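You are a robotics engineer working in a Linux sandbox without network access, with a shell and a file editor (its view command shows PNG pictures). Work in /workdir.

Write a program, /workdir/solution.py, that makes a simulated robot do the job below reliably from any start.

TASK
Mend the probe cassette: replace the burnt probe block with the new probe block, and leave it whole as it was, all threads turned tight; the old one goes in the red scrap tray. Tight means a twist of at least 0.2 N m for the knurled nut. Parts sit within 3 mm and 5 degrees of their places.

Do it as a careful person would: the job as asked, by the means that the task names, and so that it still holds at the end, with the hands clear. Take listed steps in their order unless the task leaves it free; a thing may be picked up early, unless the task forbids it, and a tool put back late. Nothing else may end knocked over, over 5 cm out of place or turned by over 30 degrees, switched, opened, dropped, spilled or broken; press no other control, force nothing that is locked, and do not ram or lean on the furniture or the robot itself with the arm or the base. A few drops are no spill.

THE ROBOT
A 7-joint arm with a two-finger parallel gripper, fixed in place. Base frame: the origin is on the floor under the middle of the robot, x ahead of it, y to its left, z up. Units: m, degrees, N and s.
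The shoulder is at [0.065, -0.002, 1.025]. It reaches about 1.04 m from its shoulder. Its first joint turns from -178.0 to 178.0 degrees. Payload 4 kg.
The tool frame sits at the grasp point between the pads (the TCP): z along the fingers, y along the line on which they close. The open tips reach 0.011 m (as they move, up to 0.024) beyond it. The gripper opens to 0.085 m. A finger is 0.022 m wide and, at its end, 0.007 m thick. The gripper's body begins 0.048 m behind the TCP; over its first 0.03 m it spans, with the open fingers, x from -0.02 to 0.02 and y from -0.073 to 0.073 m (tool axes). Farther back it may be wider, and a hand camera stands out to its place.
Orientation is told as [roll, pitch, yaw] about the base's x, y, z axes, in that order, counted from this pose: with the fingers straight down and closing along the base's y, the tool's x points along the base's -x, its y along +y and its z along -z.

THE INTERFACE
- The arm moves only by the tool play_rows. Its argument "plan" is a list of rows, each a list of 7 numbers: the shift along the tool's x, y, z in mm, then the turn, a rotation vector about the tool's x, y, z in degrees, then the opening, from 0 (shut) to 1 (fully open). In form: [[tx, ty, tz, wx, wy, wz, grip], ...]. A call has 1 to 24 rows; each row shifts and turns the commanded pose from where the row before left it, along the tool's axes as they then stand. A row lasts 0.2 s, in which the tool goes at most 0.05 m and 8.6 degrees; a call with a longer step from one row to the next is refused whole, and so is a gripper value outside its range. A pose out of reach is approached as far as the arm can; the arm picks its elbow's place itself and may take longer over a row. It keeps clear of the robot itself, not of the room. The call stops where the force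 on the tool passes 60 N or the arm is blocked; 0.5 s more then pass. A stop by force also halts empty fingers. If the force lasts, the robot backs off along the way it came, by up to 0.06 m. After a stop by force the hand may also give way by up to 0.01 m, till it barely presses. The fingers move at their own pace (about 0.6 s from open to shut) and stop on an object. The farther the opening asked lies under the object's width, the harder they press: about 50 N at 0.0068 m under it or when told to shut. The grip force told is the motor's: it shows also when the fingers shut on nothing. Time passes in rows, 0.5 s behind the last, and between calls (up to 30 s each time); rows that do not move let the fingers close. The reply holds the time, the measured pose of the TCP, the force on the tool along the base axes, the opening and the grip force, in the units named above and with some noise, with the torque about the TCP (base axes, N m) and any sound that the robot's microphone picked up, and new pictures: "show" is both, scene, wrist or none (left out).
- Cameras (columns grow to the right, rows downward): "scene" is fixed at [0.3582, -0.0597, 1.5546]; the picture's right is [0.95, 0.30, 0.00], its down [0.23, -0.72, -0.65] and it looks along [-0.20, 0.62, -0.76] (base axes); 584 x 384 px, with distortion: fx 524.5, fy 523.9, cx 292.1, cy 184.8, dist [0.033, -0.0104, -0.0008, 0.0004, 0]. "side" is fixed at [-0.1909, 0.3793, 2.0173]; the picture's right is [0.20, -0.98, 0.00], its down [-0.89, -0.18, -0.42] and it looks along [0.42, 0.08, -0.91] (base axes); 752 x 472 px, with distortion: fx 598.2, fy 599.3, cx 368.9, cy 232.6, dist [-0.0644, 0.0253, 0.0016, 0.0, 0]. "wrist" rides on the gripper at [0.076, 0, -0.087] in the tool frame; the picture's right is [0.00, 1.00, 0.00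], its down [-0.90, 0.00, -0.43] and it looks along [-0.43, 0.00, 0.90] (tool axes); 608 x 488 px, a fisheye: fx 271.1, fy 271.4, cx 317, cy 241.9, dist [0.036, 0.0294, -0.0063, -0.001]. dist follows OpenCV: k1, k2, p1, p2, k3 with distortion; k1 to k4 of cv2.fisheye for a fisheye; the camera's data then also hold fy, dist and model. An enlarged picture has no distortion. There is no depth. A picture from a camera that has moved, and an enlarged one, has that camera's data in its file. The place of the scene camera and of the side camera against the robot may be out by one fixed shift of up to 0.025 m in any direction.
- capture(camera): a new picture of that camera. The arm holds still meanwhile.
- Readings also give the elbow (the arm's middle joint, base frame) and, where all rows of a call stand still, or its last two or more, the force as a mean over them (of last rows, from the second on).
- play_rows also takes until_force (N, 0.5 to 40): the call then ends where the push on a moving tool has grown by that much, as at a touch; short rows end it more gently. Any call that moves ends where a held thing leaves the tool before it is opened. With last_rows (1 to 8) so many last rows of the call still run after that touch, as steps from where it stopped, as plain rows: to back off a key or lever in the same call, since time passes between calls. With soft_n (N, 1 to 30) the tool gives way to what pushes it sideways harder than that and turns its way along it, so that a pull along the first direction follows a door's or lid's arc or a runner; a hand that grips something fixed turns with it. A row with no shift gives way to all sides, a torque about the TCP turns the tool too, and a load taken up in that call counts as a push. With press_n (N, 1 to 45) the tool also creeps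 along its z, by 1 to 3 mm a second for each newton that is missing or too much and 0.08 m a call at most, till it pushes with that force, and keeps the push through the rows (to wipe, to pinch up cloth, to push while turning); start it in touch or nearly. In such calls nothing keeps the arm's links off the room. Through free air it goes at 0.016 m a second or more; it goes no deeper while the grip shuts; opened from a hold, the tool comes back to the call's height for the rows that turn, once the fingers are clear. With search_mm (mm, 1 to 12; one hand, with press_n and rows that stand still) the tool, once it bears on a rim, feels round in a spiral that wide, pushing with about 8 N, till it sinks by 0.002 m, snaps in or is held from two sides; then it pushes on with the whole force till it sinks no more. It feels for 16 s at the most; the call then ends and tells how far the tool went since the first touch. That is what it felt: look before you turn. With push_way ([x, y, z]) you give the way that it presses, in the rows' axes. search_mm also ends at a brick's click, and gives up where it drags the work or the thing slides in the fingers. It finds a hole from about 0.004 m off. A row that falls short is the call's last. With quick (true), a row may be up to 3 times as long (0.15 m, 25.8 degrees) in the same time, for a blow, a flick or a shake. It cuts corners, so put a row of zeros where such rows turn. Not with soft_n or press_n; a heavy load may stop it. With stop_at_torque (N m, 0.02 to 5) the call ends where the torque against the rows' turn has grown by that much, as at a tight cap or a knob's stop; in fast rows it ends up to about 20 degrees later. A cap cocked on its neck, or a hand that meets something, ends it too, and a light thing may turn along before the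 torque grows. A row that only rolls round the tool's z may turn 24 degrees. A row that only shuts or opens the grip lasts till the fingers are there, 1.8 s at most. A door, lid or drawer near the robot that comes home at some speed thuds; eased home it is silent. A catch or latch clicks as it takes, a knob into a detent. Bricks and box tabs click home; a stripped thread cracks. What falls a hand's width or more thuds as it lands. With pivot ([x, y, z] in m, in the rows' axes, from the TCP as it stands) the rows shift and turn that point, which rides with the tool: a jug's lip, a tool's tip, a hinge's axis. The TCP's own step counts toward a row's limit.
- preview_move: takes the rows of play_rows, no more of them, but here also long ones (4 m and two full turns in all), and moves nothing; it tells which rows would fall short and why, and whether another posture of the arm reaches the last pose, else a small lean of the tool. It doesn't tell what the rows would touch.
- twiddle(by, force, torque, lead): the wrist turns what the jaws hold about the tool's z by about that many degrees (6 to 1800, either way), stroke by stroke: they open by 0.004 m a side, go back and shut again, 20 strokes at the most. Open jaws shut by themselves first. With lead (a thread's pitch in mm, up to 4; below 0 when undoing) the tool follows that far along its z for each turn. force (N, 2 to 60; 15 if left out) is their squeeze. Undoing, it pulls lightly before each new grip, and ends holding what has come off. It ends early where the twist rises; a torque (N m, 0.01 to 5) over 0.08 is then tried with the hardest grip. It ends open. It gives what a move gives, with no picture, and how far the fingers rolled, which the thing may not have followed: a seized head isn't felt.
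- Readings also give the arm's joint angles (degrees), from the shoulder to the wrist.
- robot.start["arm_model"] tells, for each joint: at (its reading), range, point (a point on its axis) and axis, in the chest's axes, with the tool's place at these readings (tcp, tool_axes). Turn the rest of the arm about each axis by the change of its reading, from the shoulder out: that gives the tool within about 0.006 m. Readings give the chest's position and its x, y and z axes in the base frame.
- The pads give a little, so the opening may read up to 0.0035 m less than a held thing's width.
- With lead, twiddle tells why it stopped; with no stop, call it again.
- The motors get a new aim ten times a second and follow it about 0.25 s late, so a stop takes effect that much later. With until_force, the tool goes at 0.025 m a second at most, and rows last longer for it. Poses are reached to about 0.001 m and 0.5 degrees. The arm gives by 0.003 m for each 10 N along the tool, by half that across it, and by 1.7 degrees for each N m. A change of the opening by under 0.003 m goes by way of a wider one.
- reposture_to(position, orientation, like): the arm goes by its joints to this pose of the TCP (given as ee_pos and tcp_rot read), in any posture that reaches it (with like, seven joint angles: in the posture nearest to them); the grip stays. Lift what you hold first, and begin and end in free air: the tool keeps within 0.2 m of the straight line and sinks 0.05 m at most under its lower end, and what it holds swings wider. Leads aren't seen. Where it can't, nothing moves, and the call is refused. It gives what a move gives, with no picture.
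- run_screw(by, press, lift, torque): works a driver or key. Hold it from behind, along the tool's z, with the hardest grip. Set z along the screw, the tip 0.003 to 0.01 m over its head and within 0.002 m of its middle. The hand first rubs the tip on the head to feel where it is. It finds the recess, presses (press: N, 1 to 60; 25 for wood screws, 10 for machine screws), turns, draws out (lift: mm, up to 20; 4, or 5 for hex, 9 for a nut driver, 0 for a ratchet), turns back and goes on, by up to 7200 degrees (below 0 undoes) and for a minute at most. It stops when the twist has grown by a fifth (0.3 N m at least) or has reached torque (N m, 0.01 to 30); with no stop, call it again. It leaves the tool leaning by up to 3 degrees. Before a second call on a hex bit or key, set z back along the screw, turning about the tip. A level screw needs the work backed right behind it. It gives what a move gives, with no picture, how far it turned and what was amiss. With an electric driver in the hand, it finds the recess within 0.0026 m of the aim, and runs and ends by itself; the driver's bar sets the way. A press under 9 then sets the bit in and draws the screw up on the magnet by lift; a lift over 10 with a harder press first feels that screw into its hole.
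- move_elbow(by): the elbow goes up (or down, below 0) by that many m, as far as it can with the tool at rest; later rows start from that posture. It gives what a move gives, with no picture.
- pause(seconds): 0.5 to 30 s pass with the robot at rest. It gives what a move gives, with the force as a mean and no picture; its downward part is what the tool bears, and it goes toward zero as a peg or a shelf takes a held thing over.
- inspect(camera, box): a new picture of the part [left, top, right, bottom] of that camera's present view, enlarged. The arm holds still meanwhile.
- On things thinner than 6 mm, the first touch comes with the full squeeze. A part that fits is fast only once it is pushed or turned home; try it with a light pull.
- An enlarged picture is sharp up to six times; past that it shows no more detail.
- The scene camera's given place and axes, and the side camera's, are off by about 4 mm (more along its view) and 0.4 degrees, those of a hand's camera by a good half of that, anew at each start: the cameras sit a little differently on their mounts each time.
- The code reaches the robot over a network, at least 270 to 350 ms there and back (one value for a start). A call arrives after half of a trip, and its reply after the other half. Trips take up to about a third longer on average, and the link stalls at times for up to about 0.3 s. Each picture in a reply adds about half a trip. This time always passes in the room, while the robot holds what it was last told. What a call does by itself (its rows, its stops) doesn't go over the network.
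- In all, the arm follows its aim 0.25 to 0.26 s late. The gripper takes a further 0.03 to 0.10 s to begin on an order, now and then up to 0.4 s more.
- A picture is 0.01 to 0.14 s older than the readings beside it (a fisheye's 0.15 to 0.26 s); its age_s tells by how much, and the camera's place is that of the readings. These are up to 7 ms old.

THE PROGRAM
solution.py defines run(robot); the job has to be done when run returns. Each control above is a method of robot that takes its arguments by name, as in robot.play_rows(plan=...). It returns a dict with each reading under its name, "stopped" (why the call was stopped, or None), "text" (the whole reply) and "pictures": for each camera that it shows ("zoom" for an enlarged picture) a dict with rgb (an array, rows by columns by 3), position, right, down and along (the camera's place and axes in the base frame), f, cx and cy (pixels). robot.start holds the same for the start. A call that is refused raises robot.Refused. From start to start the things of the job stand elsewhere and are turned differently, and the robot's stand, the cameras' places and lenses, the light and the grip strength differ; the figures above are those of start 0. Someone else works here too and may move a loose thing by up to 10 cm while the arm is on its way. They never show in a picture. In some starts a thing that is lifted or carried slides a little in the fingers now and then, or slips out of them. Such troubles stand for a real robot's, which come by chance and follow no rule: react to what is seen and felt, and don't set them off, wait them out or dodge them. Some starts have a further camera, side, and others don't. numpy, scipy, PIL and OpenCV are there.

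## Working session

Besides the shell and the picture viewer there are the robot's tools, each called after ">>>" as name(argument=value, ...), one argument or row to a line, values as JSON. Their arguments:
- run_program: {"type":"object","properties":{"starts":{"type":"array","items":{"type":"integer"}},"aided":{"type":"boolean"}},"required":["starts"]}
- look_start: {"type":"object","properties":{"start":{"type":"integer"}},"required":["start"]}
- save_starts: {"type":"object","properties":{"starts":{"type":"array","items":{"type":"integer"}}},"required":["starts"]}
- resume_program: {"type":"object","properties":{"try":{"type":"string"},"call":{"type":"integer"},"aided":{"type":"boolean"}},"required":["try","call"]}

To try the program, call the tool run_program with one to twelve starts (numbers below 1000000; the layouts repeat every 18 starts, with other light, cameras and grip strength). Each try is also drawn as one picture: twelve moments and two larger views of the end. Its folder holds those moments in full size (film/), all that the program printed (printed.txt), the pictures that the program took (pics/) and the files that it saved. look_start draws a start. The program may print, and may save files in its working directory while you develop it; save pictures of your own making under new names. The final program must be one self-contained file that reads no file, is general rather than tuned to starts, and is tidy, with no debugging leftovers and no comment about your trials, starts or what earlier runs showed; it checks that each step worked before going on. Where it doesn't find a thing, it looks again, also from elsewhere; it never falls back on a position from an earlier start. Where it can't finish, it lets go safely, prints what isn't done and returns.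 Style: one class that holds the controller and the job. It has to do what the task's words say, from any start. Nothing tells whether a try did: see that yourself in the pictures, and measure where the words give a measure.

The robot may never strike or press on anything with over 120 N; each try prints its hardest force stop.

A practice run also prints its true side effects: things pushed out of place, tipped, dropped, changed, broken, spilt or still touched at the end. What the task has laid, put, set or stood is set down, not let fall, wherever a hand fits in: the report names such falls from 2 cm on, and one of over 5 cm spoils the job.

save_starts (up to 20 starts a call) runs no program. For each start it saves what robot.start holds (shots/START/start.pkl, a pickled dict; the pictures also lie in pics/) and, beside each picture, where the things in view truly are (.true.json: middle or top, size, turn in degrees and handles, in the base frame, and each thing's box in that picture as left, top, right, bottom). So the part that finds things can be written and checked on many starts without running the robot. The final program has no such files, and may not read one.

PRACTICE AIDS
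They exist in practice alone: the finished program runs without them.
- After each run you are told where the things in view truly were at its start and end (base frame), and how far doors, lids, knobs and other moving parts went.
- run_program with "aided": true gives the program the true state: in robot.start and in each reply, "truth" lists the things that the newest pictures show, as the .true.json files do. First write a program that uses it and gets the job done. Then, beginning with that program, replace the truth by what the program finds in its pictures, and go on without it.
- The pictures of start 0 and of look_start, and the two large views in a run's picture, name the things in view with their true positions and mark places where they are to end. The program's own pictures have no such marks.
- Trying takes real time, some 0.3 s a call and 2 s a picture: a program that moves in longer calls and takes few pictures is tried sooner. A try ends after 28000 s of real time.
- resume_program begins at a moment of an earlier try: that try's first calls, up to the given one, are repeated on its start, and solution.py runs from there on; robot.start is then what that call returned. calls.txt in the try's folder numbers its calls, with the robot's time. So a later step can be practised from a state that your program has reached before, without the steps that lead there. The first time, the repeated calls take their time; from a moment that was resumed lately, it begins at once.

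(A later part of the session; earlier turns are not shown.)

View /tmp/a.png

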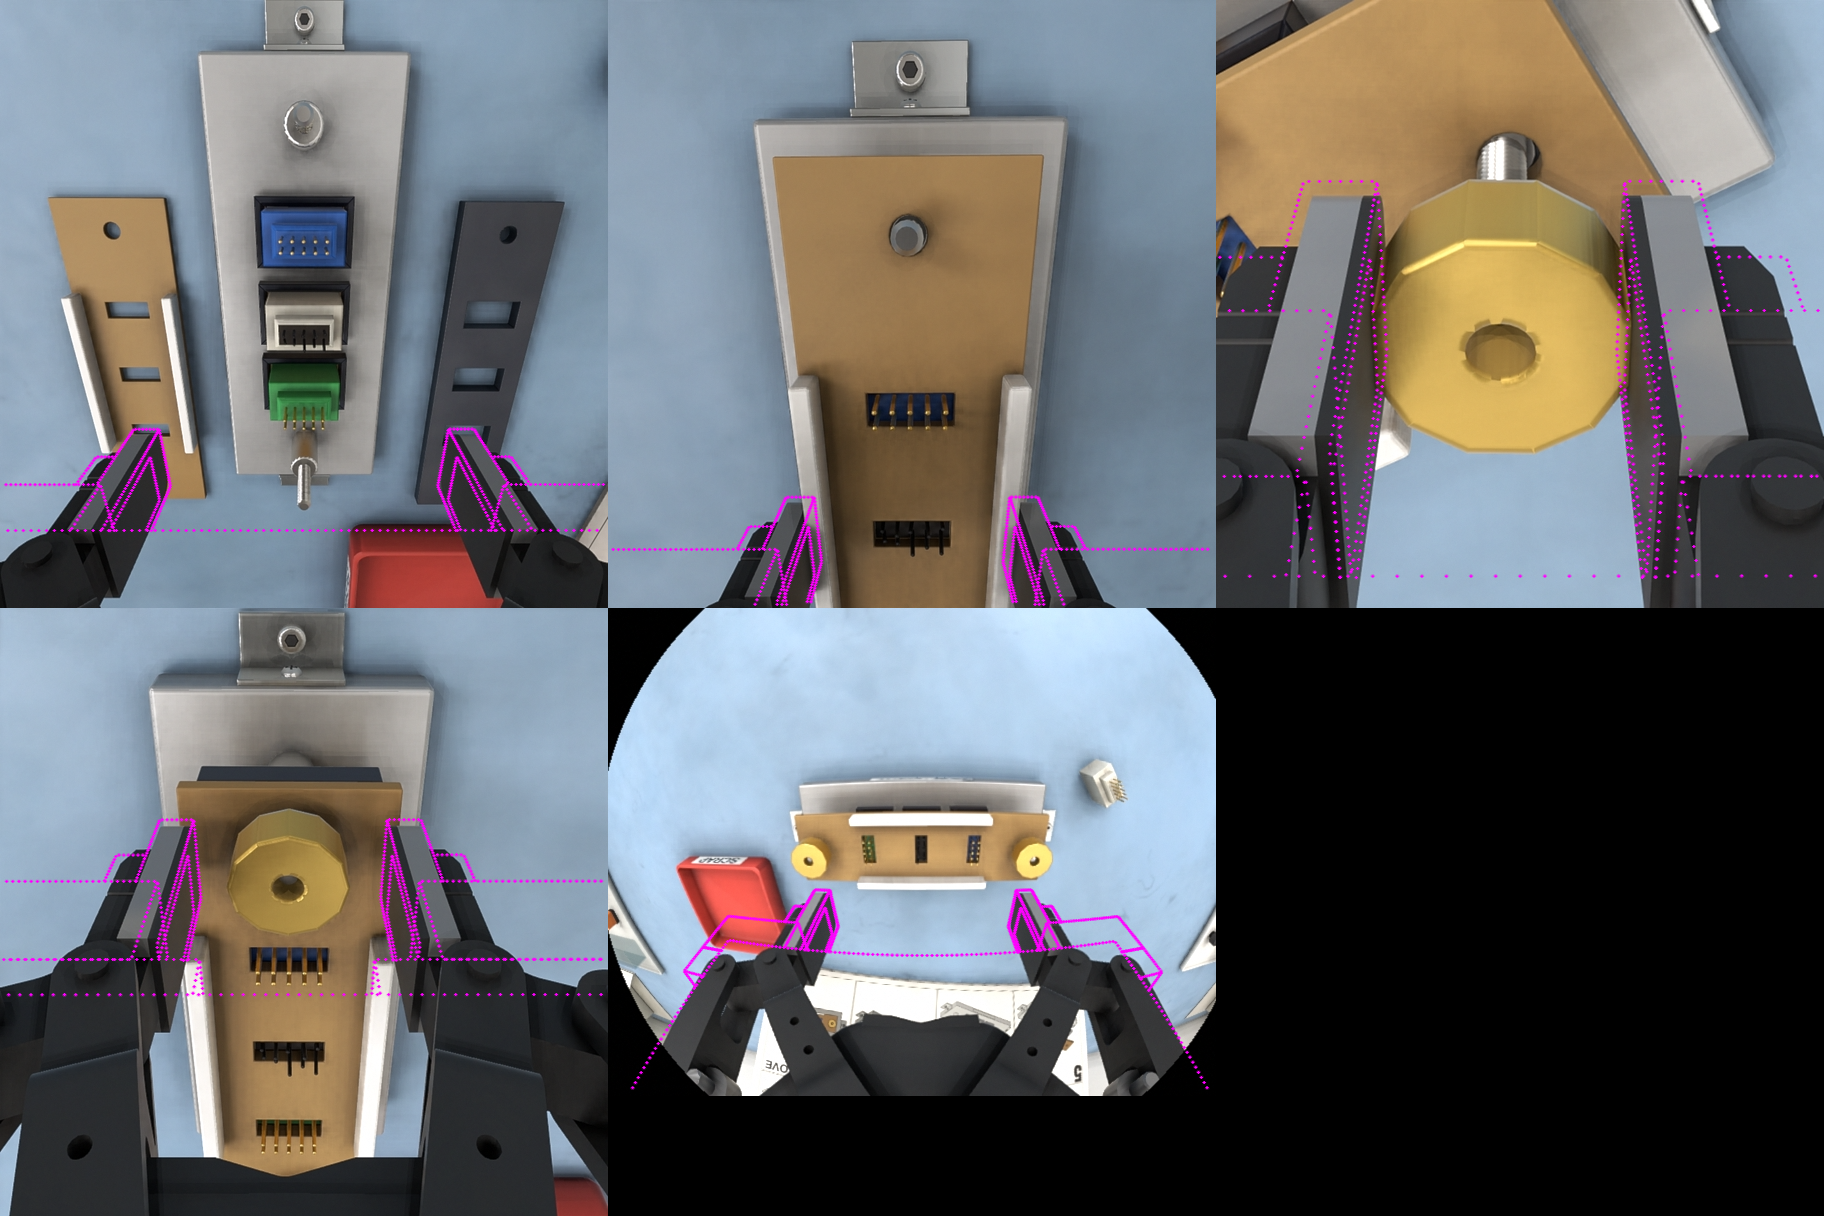

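```bash
cd /workdir; ls; ls dev runs shots | head -80; cat dev/geo.py
```

```text
dev
pics
runs
shots
solution.py
start0
dev:
base.py
dims.py
e1.py
e2.py
e3.py
e4.py
e5.py
e6.py
e7.py
e8.py
geo.py
m1.py
m2.py
m3.py
m4.py
m5.py
mont.py
viz.py

runs:
002_start8
003_start8
004_start8
005_start8
006_start8
007_start8
008_start8
009_start8

shots:
0
1
10
11
12
13
14
15
16
17
2
3
4
5
6
7
8
9
import itertools
from types import SimpleNamespace as Record

import cv2
import numpy as np
from scipy.optimize import least_squares
from scipy.spatial.transform import Rotation

MM = 0.001
UP = np.array([0.0, 0.0, 1.0])


# ---------------------------------------------------------------- poses

def pose(shift=(0, 0, 0), turn=(0, 0, 0)):
    """A 4 x 4 pose from a shift (m) and a rotation vector (degrees)."""
    T = np.eye(4)
    T[:3, :3] = Rotation.from_rotvec(np.radians(turn)).as_matrix()
    T[:3, 3] = shift
    return T


def flat(place, yaw):
    """A level pose at this place, turned by yaw degrees."""
    return pose(place, (0, 0, yaw))


def inverse(T):
    out = np.eye(4)
    out[:3, :3] = T[:3, :3].T
    out[:3, 3] = -T[:3, :3].T @ T[:3, 3]
    return out


def apply(T, points):
    return np.asarray(points, float) @ T[:3, :3].T + T[:3, 3]


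def turn_of(T):
    return np.degrees(Rotation.from_matrix(T[:3, :3]).as_rotvec())


def yaw_of(T):
    return float(np.degrees(np.arctan2(T[1, 0], T[0, 0])))


def tilt_of(T):
    return float(np.degrees(np.arccos(np.clip(T[2, 2], -1, 1))))


def wrap(angle, period=360.0):
    return (angle + period / 2) % period - period / 2


# ---------------------------------------------------------------- shapes

def rectangle(length, width, x=0.0, y=0.0):
    return np.array([[1, -1], [1, 1], [-1, 1], [-1, -1]]) * [length / 2, width / 2] + [x, y]


def polygon(diameter, sides, x=0.0, y=0.0):
    angles = (np.arange(sides) + 0.5) * 2 * np.pi / sides
    return np.stack([np.cos(angles), np.sin(angles)], 1) * diameter / 2 + [x, y]


def walls(outline):
    along = np.roll(outline, -1, 0) - outline
    normals = np.stack([along[:, 1], -along[:, 0], 0 * along[:, 0]], 1)
    normals /= np.linalg.norm(normals, axis=1, keepdims=True)
    return normals, np.sum(normals[:, :2] * outline, 1)


def prism(outline, low, high, holes=(), edges=True):
    """An upright convex prism with through holes, given in mm."""
    outline, holes = outline * MM, [hole * MM for hole in holes]
    low, high = low * MM, high * MM
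    normals, offsets = walls(outline)
    lines = []
    for loop in [outline] + holes if edges else []:
        for a, b in zip(loop, np.roll(loop, -1, 0)):
            lines += [([*a, z], [*b, z]) for z in (low, high)]
            if len(loop) == 4:
                lines.append(([*a, low], [*a, high]))
    return Record(planes=(np.vstack([normals, UP, -UP]), np.r_[offsets, high, -low]),
                  holes=[walls(hole) for hole in holes], lines=np.array(lines).reshape(-1, 2, 3),
                  corners=np.array([[*p, z] for p in outline for z in (low, high)]))


def shape(*prisms, spacing=1.5):
    """A rigid thing: its prisms, their corners, and points with tangents along their edges."""
    points, tangents = [np.zeros((0, 3))], [np.zeros((0, 3))]
    for a, b in np.concatenate([p.lines for p in prisms]):
        length = np.linalg.norm(b - a)
        count = max(1, int(length / (spacing * MM)))
        points.append(a + np.outer((np.arange(count) + 0.5) / count, b - a))
        tangents.append(np.tile((b - a) / length, (count, 1)))
    return Record(prisms=prisms, points=np.vstack(points), tangents=np.vstack(tangents),
                  corners=np.vstack([p.corners for p in prisms]))


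def span(planes, starts, ways):
    """The stretch of each segment (as shares of it) that lies inside a convex body."""
    normals, offsets = planes
    rate = ways @ normals.T
    rate[np.abs(rate) < 1e-12] = 1e-12
    share = (offsets - starts @ normals.T) / rate
    return (np.where(rate < 0, share, 0).max(1).clip(0, 1),
            np.where(rate > 0, share, 1).min(1).clip(0, 1))


def hidden(points, eye, body):
    """Which points the body hides from the eye, all in the body's frame."""
    ways = eye - points
    out = np.zeros(len(points), bool)
    for part in body.prisms:
        enter, leave = span(part.planes, points, ways)
        inside = leave - enter
        for hole in part.holes:
            a, b = span(hole, points, ways)
            inside = inside - (np.minimum(b, leave) - np.maximum(a, enter)).clip(0)
        out |= inside * np.linalg.norm(ways, axis=1) > 0.2 * MM
    return out


# ---------------------------------------------------------------- pictures

def view_of(picture):
    """A picture with its camera's pose and lens."""
    T = np.eye(4)
    axes = np.stack([picture["right"], picture["down"], picture["along"]], 1)
    T[:3, :3] = Rotation.from_matrix(axes).as_matrix()
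    T[:3, 3] = picture["position"]
    f = picture["f"]
    K = np.array([[f, 0, picture["cx"]], [0, picture.get("fy", f), picture["cy"]], [0, 0, 1]])
    rgb = cv2.GaussianBlur(np.asarray(picture["rgb"], np.float32), (0, 0), 0.7)
    dist = picture.get("dist")
    return Record(rgb=rgb, told=T, T=T, K=K, dist=None if dist is None else np.array(dist, float),
                  fisheye=picture.get("model") == "fisheye", tool=None, opening=None)


def image_of(view, points):
    """Pixels of points given in the camera's frame."""
    x, y, z = np.asarray(points, float).reshape(-1, 3).T
    k = view.dist
    if view.fisheye:
        r = np.hypot(x, y) + 1e-12
        t = np.arctan2(r, z)
        scale = t * np.polyval([k[3], k[2], k[1], k[0], 1], t * t) / r
        u, v = x * scale, y * scale
    else:
        z = np.maximum(z, 1e-3)
        u, v = x / z, y / z
        if k is not None:
            r2 = np.minimum(u * u + v * v, 1.0)
            scale = np.polyval([k[4], k[1], k[0], 1], r2)
            u, v = (u * scale + 2 * k[2] * u * v + k[3] * (r2 + 2 * u * u),
                    v * scale + 2 * k[3] * u * v + k[2] * (r2 + 2 * v * v))
    return np.stack([u, v], 1) * np.diag(view.K)[:2] + view.K[:2, 2]


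def project(view, points):
    return image_of(view, apply(inverse(view.T), points))


def rays(view, pixels):
    """Directions, in the base frame, in which these pixels look."""
    pixels = np.asarray(pixels, float).reshape(-1, 1, 2)
    if view.fisheye:
        plane = cv2.fisheye.undistortPoints(pixels, view.K, view.dist)
    else:
        plane = cv2.undistortPoints(pixels, view.K, view.dist)
    return np.c_[plane.reshape(-1, 2), np.ones(len(pixels))] @ view.T[:3, :3].T


def on_level(view, pixels, height):
    """Where the rays of these pixels meet a level plane."""
    ways = rays(view, pixels)
    return view.T[:3, 3] + ways * ((height - view.T[2, 3]) / np.minimum(ways[:, 2:], -1e-3))


def inside(view, pixels, margin=0):
    size = np.array(view.rgb.shape[1::-1])
    return np.all((pixels >= margin) & (pixels <= size - 1 - margin), -1)


def sample(image, pixels):
    pixels = pixels.astype(np.float32)
    return cv2.remap(image, pixels[..., 0], pixels[..., 1], cv2.INTER_LINEAR,
                     borderMode=cv2.BORDER_REPLICATE)


def edge_profiles(view, body, seen_as, others, reach):
    """The body's visible edge points, with the picture's contrast across each of them."""
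    eye = inverse(seen_as)[:3, 3]
    points, tangents = body.points, body.tangents
    at = image_of(view, apply(seen_as, points))
    along = image_of(view, apply(seen_as, points + tangents * 0.2 * MM)) - at
    length = np.linalg.norm(along, axis=1)
    keep = inside(view, at, 3) & (length > 0.25 * np.median(length)) & ~hidden(points, eye, body)
    for other, T in others:
        relative = inverse(T) @ view.T @ seen_as
        keep &= ~hidden(apply(relative, points), apply(relative, eye), other)
    if keep.sum() < 8:
        return None
    at, along = at[keep], along[keep] / length[keep, None]
    across = along[:, ::-1] * [1, -1]
    steps = np.arange(-reach - 1, reach + 1.01, 0.5)
    line = at[:, None] + across[:, None] * steps[:, None]
    colour = sum(sample(view.rgb, line + along[:, None] * s) for s in (-1.5, 0, 1.5)) / 3
    contrast = np.linalg.norm(colour[:, 4:] - colour[:, :-4], axis=2)
    contrast /= np.linalg.norm(colour[:, 2:-2], axis=2) + 40
    return Record(view=view, points=points[keep], at=at, across=across, steps=steps[2:-2],
                  contrast=contrast)


def fit_edges(views, body, place, spread, others=lambda view: (), widths=(6, 4, 2.5, 1.5, 1, 1)):
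    """Finds the numbers x for which place(x, view), the body's pose in each camera's frame,
    lays its edges on those of the pictures. spread tells how far each number may be from zero.
    Returns x and the share of the edges that the pictures bear out."""
    spread = np.asarray(spread, float)
    x, support = np.zeros(len(spread)), 0.0
    for width in widths:
        sets = [edge_profiles(v, body, place(x, v), others(v), int(2.5 * width + 2)) for v in views]
        sets = [s for s in sets if s]
        if not sets:
            return x, 0.0

        def offsets(y):
            return np.concatenate([np.sum((image_of(s.view, apply(place(y, s.view), s.points))
                                           - s.at) * s.across, 1) for s in sets])

        slope = np.stack([offsets(x + 0.01 * step) * 100 for step in np.diag(spread)], 1)
        steps, contrast = sets[0].steps, np.vstack([s.contrast for s in sets])
        peak = np.zeros_like(contrast, bool)
        peak[:, 1:-1] = (contrast[:, 1:-1] >= contrast[:, :-2]) & (contrast[:, 1:-1] > contrast[:, 2:])
        left, right = np.roll(contrast, 1, 1), np.roll(contrast, -1, 1)
        where = steps + 0.25 * (right - left) / np.maximum(2 * contrast - left - right, 1e-6) * peak
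        strength = peak * contrast ** 2 / (contrast ** 2 + 0.06 ** 2)
        move = np.zeros(len(x))
        for _ in range(8):
            pull = strength * np.exp(-0.5 * ((where - (slope @ move)[:, None]) / width) ** 2)
            total = pull.sum(1)
            aim = (pull * where).sum(1) / (total + 1e-9)
            weight = total / (total + 0.3) / (4 * width ** 2)
            move = np.linalg.solve(slope.T @ (slope * weight[:, None]) + np.eye(len(x)),
                                   slope.T @ (weight * aim) - x / spread)
        x = x + move * spread
        near = np.abs(where - (slope @ move)[:, None]) < 1.3
        support = float(np.mean((peak & near & (contrast > 0.03)).any(1)))
    return x, support
```

```bash
cd /workdir; cat dev/base.py; cat dev/viz.py; cat dev/mont.py; cat dev/m5.py
```

```text
import numpy as np, cv2, pickle
from scipy.spatial.transform import Rotation as Rot
R0 = np.diag([-1.0, 1.0, -1.0])
def rpy2R(r): return Rot.from_euler('xyz', r, degrees=True).as_matrix() @ R0
def Rdown(yaw, pitch=0, roll=0): return rpy2R([roll, pitch, yaw])
class Arm:
    def __init__(s, robot):
        s.r = robot; s.last = robot.start
        s.p = np.array(robot.start['ee_pos']); s.R = rpy2R(robot.start['tcp_rot']); s.g = 1.0
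        s.n = 0
    def note(s, rep, tag=''):
        s.last = rep
        print(tag, 't', rep['clock'], 'p', rep['ee_pos'], 'rot', rep['tcp_rot'], 'F', rep['force'], 'T', rep['ft_torque'], 'w', rep['gripper_width'], rep['grip_force'], 'J', rep['joint angles'], 'stop', rep['stopped'])
        extra = [l for l in rep['text'].split('\n') if l.split(':')[0] not in ('clock','ee_pos','tcp_rot','force','ft_torque','gripper_width','grip_force','joint angles','elbow','chest position','chest axes')]
        if extra: print('    ', extra)
        return rep
    def sync(s):
        s.p = np.array(s.last['ee_pos']); s.R = rpy2R(s.last['tcp_rot'])
    def move(s, p=None, R=None, g=None, step=0.04, rstep=8, tag='move', tail=0, **kw):
        p = s.p if p is None else np.array(p, float); R = s.R if R is None else R
        g = s.g if g is None else g
        rv = Rot.from_matrix(s.R.T @ R).as_rotvec()
        n = int(max(1, np.ceil(np.linalg.norm(p - s.p) / step), np.ceil(np.degrees(np.linalg.norm(rv)) / rstep)))
        rows = []; Rc = s.R.copy(); d = (p - s.p) / n
        for i in range(n):
            rows.append([*(Rc.T @ d * 1000), *np.degrees(rv / n), g]); Rc = Rc @ Rot.from_rotvec(rv / n).as_matrix()
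        rows += [[0, 0, 0, 0, 0, 0, g]] * tail
        s.g = g
        for i in range(0, len(rows), 24):
            rep = s.note(s.r.play_rows(plan=[[float(v) for v in r] for r in rows[i:i + 24]], **kw), tag)
            if rep['stopped']:
                s.sync(); return rep
        s.p, s.R = p, R
        return rep
    def grip(s, g): return s.move(g=g, tag='grip')
    def save(s, rep, name):
        pickle.dump(rep, open(f'{name}.pkl', 'wb'))
        return rep
    def cap(s, name, cam='wrist'): return s.save(s.r.capture(camera=cam), name)
    def zoom(s, name, box, cam='wrist'): return s.save(s.r.inspect(camera=cam, box=[int(b) for b in box]), name)
def project(pic, P):
    P = np.atleast_2d(P) - pic['position']
    x, y, z = P @ pic['right'], P @ pic['down'], P @ pic['along']
    m = pic.get('model'); d = pic.get('dist')
    if m == 'fisheye':
        r = np.hypot(x, y) + 1e-12; t = np.arctan2(r, z)
        td = t * (1 + d[0] * t**2 + d[1] * t**4 + d[2] * t**6 + d[3] * t**8)
        u, v = td * x / r, td * y / r
    else:
        u, v = x / z, y / z
        if d is not None:
            r2 = u * u + v * v; k = 1 + d[0] * r2 + d[1] * r2**2 + d[4] * r2**3
            u, v = u * k + 2 * d[2] * u * v + d[3] * (r2 + 2 * u * u), v * k + d[2] * (r2 + 2 * v * v) + 2 * d[3] * u * v
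    return np.stack([pic['f'] * u + pic['cx'], pic.get('fy', pic['f']) * v + pic['cy']], -1)
def truth(rep, name): return [t for t in rep['truth'] if t['name'] == name]
def settle(a, p, R, tol=0.0003, n=4, tag='fix'):
    p = np.array(p, float)
    for i in range(n):
        e = p - np.array(a.last['ee_pos']); dR = R @ rpy2R(a.last['tcp_rot']).T
        ang = np.degrees(np.linalg.norm(Rot.from_matrix(dR).as_rotvec()))
        print('   err', np.round(e * 1000, 1), round(ang, 2))
        if np.linalg.norm(e) < tol and ang < 0.2: break
        a.move(a.p + e, dR @ a.R, tag=tag)
def fix(a, p, R, tol=0.0004, n=4):
    p = np.array(p, float)
    a.move(p, R)
    for i in range(n):
        e = p - np.array(a.last['ee_pos'])
        if np.linalg.norm(e) < tol: break
        a.move(a.p + e * 0.7, tag='fix')
def roll(a, deg, dz, g, pre=1, post=1, tag='roll', **kw):
    n = int(np.ceil(abs(deg) / 24))
    rows = [[0, 0, 0, 0, 0, 0, g]] * pre + [[0, 0, dz / n, 0, 0, deg / n, g]] * n + [[0, 0, 0, 0, 0, 0, g]] * post
    rep = a.note(a.r.play_rows(plan=rows, **kw), tag)
    a.g = g
    if rep['stopped']: a.sync()
    else:
        a.p = a.p + a.R[:, 2] * dz / 1000; a.R = a.R @ Rot.from_rotvec([0, 0, np.radians(deg)]).as_matrix()
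    return rep
def shot(a, name, P, half=0.1):
    """zoom round the world point P, +-half metres"""
    R = rpy2R(a.last['tcp_rot']); p = np.array(a.last['ee_pos'])
    w = a.r.start['pictures'].get('wrist') if 'pictures' in a.r.start else None
    pic = dict(position=p + R @ [0.076, 0, -0.087], right=R @ [0, 1, 0], down=R @ [-0.9026, 0, -0.4305], along=R @ [-0.4305, 0, 0.9026], f=271.1, cx=317, cy=241.9, fy=271.4, model='fisheye', dist=[0.036, 0.0294, -0.0063, -0.001])
    u = project(pic, P)[0]; h = np.arctan(half / np.linalg.norm(np.array(P) - pic['position'])) * 271
    rep = a.zoom(name, [max(0, u[0] - h), max(0, u[1] - h), min(607, u[0] + h), min(487, u[1] + h)])
    rep['arm'] = {k: a.last[k] for k in ('ee_pos', 'tcp_rot', 'gripper_width')}
    a.save(rep, name)
    return rep
def hover(a, P, yaw, h, off=0.0, g=None):
    R = Rdown(yaw)
    a.move(np.array([P[0], P[1], h]) - R[:, 0] * off, R, g=g, tail=4)
import pickle, sys
sys.path.insert(0, '/workdir/dev')
from geo import *
def loadview(f):
    d = pickle.load(open(f, 'rb')); v = view_of(list(d['pictures'].values())[0]); v.raw = list(d['pictures'].values())[0]['rgb']
    if 'arm' in d:
        T = np.eye(4); T[:3, :3] = Rotation.from_euler('xyz', d['arm']['tcp_rot'], degrees=True).as_matrix() @ np.diag([-1., 1, -1]); T[:3, 3] = d['arm']['ee_pos']
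        v.tool = T; v.opening = d['arm']['gripper_width']
    return v
def overlay(v, items, others=(), k=2):
    im = cv2.resize(np.ascontiguousarray(v.raw[..., ::-1]), None, fx=k, fy=k, interpolation=cv2.INTER_CUBIC)
    for body, T in items:
        s = edge_profiles(v, body, inverse(v.T) @ T, others, 3)
        if s:
            for p in s.at: cv2.circle(im, tuple(np.round(((p + 0.5) * k - 0.5) * 16).astype(int)), 16, (255, 0, 255), -1, cv2.LINE_AA, 4)
    return im
def rectify(v, T, z, xr, yr, res=0.1, grid=5):
    xs = np.arange(xr[0], xr[1], res); ys = np.arange(yr[0], yr[1], res)
    X, Y = np.meshgrid(xs, ys)
    P = apply(T, np.stack([X.ravel(), Y.ravel(), np.full(X.size, z)], 1) * MM)
    im = sample(np.ascontiguousarray(v.raw[..., ::-1]), project(v, P).reshape(*X.shape, 2))
    for x in range(int(np.ceil(xr[0])), int(xr[1])):
        c = int(round((x - xr[0]) / res)); im[:8 if x % grid else 16, c] = (0, 0, 255)
        if x % grid == 0: im[::6, c] = (0, 0, 255); cv2.putText(im, str(x), (c - 8, 30), 0, 0.4, (0, 0, 255))
    for y in range(int(np.ceil(yr[0])), int(yr[1])):
        c = int(round((y - yr[0]) / res)); im[c, :8 if y % grid else 16] = (0, 0, 255)
        if y % grid == 0: im[c, ::6] = (0, 0, 255); cv2.putText(im, str(y), (18, c + 4), 0, 0.4, (0, 0, 255))
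    return im
def tile(ims, cols):
    H = max(i.shape[0] for i in ims); W = max(i.shape[1] for i in ims)
    ims = [np.pad(i, ((0, H - i.shape[0]), (0, W - i.shape[1]), (0, 0))) for i in ims]
    while len(ims) % cols: ims.append(np.zeros_like(ims[0]))
    return np.vstack([np.hstack(ims[i:i + cols]) for i in range(0, len(ims), cols)])
import sys, cv2, numpy as np, pickle
def load(f):
    if f.endswith('.pkl'):
        d = pickle.load(open(f, 'rb')); return list(d['pictures'].values())[0]['rgb'][..., ::-1]
    return cv2.imread(f)
out, cols, W = sys.argv[1], int(sys.argv[2]), int(sys.argv[3])
ims = [load(f) for f in sys.argv[4:]]
ims = [cv2.resize(i, (W, int(i.shape[0] * W / i.shape[1])), interpolation=cv2.INTER_AREA) for i in ims]
H = max(i.shape[0] for i in ims)
ims = [np.pad(i, ((0, H - i.shape[0]), (0, 0), (0, 0))) for i in ims]
while len(ims) % cols: ims.append(np.zeros_like(ims[0]))
cv2.imwrite(out, np.vstack([np.hstack(ims[i:i + cols]) for i in range(0, len(ims), cols)]))
from viz import *
import json
np.set_printoptions(suppress=True, linewidth=200, precision=2)
def ch(c): c = np.asarray(c, float) + 6; return np.array([np.log(c[0] / c[1]), np.log(c[2] / c[1]), c[1]])
for s in range(18):
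    d = pickle.load(open(f'/workdir/shots/{s}/start.pkl', 'rb'))
    th = {t['name']: t for c in ('scene', 'side', 'wrist') for t in json.load(open(f'/workdir/shots/{s}/pics/000_{c}.true.json'))['things']}
    C = flat(th['guide plate']['centre'], th['guide plate']['yaw'])
    for cam in ('scene', 'wrist'):
        v = view_of(d['pictures'][cam]); g = v.rgb
        L = np.log(g + 6); w = L[..., 0] - L[..., 2]; ok = g[..., 1] > 50
        bench = np.median(g[ok & (w < np.percentile(w[ok], 15))], 0)
        a, b = L[..., 0] - L[..., 1], L[..., 2] - L[..., 1]
        px = project(v, C[:3, 3])[0]; Y, X = np.mgrid[:g.shape[0], :g.shape[1]]; near = np.hypot(X - px[0], Y - px[1]) < 45
        m = near & (w > 0.35) & (a < 0.6) & ok
        r = (a > 0.7) & (g[..., 0] > 70)
        print(s, cam, ch(bench), 'brown', ch(np.median(g[m], 0)) if m.sum() > 20 else None, 'red', ch(np.median(g[r], 0)) if r.sum() > 20 else None, end=' | ')
    print()
def reach_of(width): return float(np.interp(width, [0.025, 0.038, 0.051, 0.068, 0.085], [0.0239, 0.0227, 0.0208, 0.0167, 0.011]))
def hand(width):
    half, tip = width / 2 / MM, reach_of(width) / MM
    parts = [prism(rectangle(76, 90), -150, -50)]
    for s in (-1, 1):
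        parts += [prism(rectangle(22, 7.5, 0, s * (half + 3.75)), tip - 38, tip), prism(rectangle(16, 15, 0, s * (half + 7.5)), tip - 38, tip - 9)]
        inner = min(half, 12); outer = 52 + half / 2
        parts += [prism(rectangle(40, outer - inner, 0, s * (outer + inner) / 2), -50, tip - 50), prism(rectangle(40, outer - half, 0, s * (outer + half) / 2), tip - 50, tip - 33)]
    return shape(*parts, spacing=1)
D, C = pickle.load(open('/tmp/cal.pkl', 'rb'))
D = pose([0.0012, -0.0038, -0.0017], [-0.85, 0, 0])
ims = []
for f in ['007_start8/noret1', '007_start8/guide_grip', '008_start8/nut_over', '004_start8/nut1', '002_start8/w0']:
    v = loadview(f'/workdir/runs/{f}.pkl'); M = pose([0.0757, 0, -0.0873], [-19.98, -19.98, 88.41])
    v.tool = v.told @ inverse(M); v.T = v.told @ D
    ims.append(overlay(v, [(hand(v.opening or (0.0428 if 'nut1' in f else 0.085)), v.tool)], k=1))
cv2.imwrite('/tmp/a.png', tile(ims, 3))
```

View /workdir/start0/pics/000_scene.png

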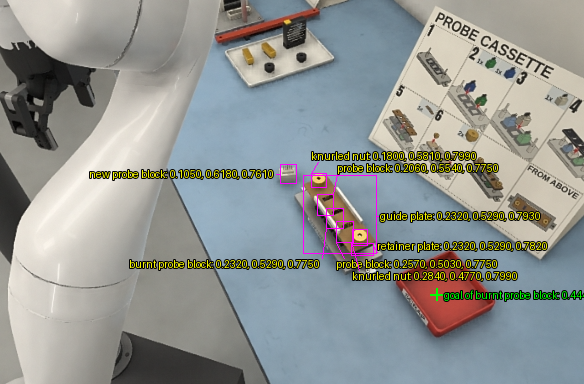

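```bash
cd /workdir; cat dev/e8.py; cat dev/m4.py; ls runs/008_start8 runs/009_start8; python dev/mont.py /tmp/a.png 3 584 shots/{0,3,5,7,8,12}/pics/000_scene.png
```

```text
def nutz(a, name='x'):
    print('   NUT', [(t['centre'], t['foot_top_z'], t['yaw'], t['tilt']) for t in shot(a, name, a.p - [0, 0, 0.02], 0.03)['truth'] if 'knurled' in t['name']][:1])
def run(robot):
    a = Arm(robot); a.g = 0.24
    a.note(robot.play_rows(plan=[[0, 0, 0, 0, 0, 0, 0.24]] * 4, press_n=5, search_mm=2), 'search'); a.sync()
    nutz(a, 'seated')
    R = Rdown(-30)
    a.move([0.488, 0.334, a.p[2]], R)
    roll(a, 240, 0.667, 0.24, press_n=3, tag='first', pre=0); a.sync()
    nutz(a)
    roll(a, -240, 0, 0.42, post=0, tag='back')
    z = a.p[2]
    for i in range(7):
        fix(a, [0.488, 0.334, z], R, tol=0.0008, n=1)
        rep = roll(a, 240, 0.667, 0.26, tag='on', stop_at_torque=0.12); z -= 0.000667
        if i in (0, 6): nutz(a)
        if rep['stopped']: break
        roll(a, -240, 0, 0.42, post=0, tag='back')
    a.grip(0.15)
    for i in range(12):
        rep = a.note(robot.play_rows(plan=[[0, 0, 8 / 360, 0, 0, 8, 0.15]] * 5, stop_at_torque=0.08), 'slow')
        if rep['stopped']: break
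        if i == 5:
            a.sync(); roll(a, -240, 0, 0.42, post=0, tag='back'); a.grip(0.15)
    nutz(a)
    for i in range(14):
        rep = a.note(robot.play_rows(plan=[[0, 0, 0, 0, 0, 2, 0.15]] + [[0, 0, 0, 0, 0, 0, 0.15]] * 2), 'tight')
        if abs(rep['ft_torque'][2]) > 0.45: break
    nutz(a)
    a.grip(0.42); a.grip(0.15)
    for i in range(14):
        rep = a.note(robot.play_rows(plan=[[0, 0, 0, 0, 0, -1.5, 0.15]] + [[0, 0, 0, 0, 0, 0, 0.15]] * 2), 'loosen')
    a.note(robot.twiddle(by=180, force=20, torque=0.35, lead=1.0), 'twiddle')
    nutz(a)
    a.grip(0.15)
    for i in range(10):
        rep = a.note(robot.play_rows(plan=[[0, 0, 0, 0, 0, -1.5, 0.15]] + [[0, 0, 0, 0, 0, 0, 0.15]] * 2), 'loosen')
from viz import *
import glob, os
np.set_printoptions(suppress=True, linewidth=160)
fs = sorted(glob.glob('/workdir/runs/008_start8/*.pkl'), key=os.path.getmtime)
vs = [(os.path.basename(f), loadview(f)) for f in fs]
A = np.vstack([np.c_[v.tool[:3, :3], np.eye(3)[:, :2]] for n, v in vs]); b = np.concatenate([v.told[:3, 3] - v.tool[:3, 3] for n, v in vs])
x = np.linalg.lstsq(A, b, rcond=None)[0]; print(x * 1000)
for n, v in vs: print(n.ljust(16), np.round(v.tool[:3, 3], 3), round(wrap(yaw_of(v.tool) - 180)), np.round((v.told[:3, 3] - apply(v.tool, x[:3])) * 1000, 2), np.round(turn_of(inverse(v.tool) @ v.told), 2))
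for s in range(18):
    d = pickle.load(open(f'/workdir/shots/{s}/start.pkl', 'rb')); v = view_of(d['pictures']['wrist'])
    T = np.eye(4); T[:3, :3] = Rotation.from_euler('xyz', d['tcp_rot'], degrees=True).as_matrix() @ np.diag([-1., 1, -1]); T[:3, 3] = d['ee_pos']
    M = inverse(T) @ v.told
    print(s, np.round(M[:3, 3] * 1000, 1), np.round(turn_of(M), 2), np.round((np.array(d['arm_model']['tcp']) + d['chest position'] - d['ee_pos']) * 1000, 1), v.K[0, 0], v.K[0, 2], v.K[1, 2], v.dist)
runs/008_start8:
blk0.pkl
blk1.pkl
blk2.pkl
calls.txt
film
film.png
guide_down.pkl
guide_hand.pkl
new_hand.pkl
new_over.pkl
nut_on.pkl
nut_over.pkl
nutb0.pkl
nutb1.pkl
nutb2.pkl
old_hand.pkl
open0.pkl
open1.pkl
open2.pkl
pics
pocket0.pkl
pocket1.pkl
pocket2.pkl
printed.txt
ret_down.pkl
ret_hand.pkl
solution.py
tray0.pkl
tray1.pkl

runs/009_start8:
calls.txt
film
film.png
pics
printed.txt
seated.pkl
solution.py
x.pkl
```

View /tmp/a.png

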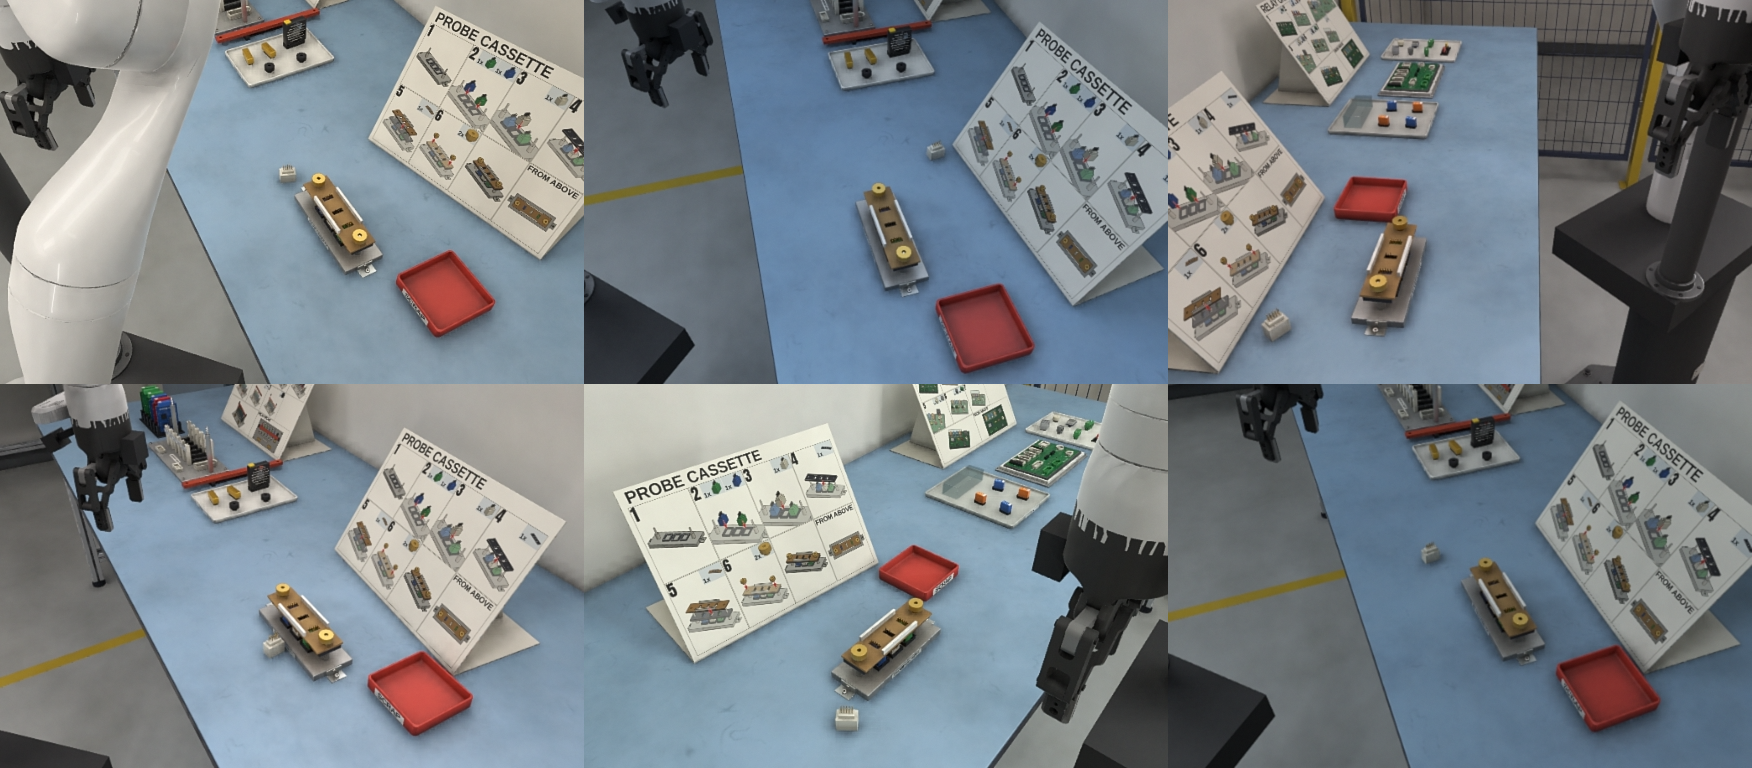

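```bash
cd /workdir; python dev/mont.py /tmp/b.png 4 450 runs/008_start8/{old_hand,tray0,open0,pocket0,nutb0,blk0,new_hand,new_over,ret_hand,ret_down,guide_hand,guide_down,nut_over,nut_on}.pkl runs/007_start8/{full0,full1}.pkl
```

```text
(no output)
```

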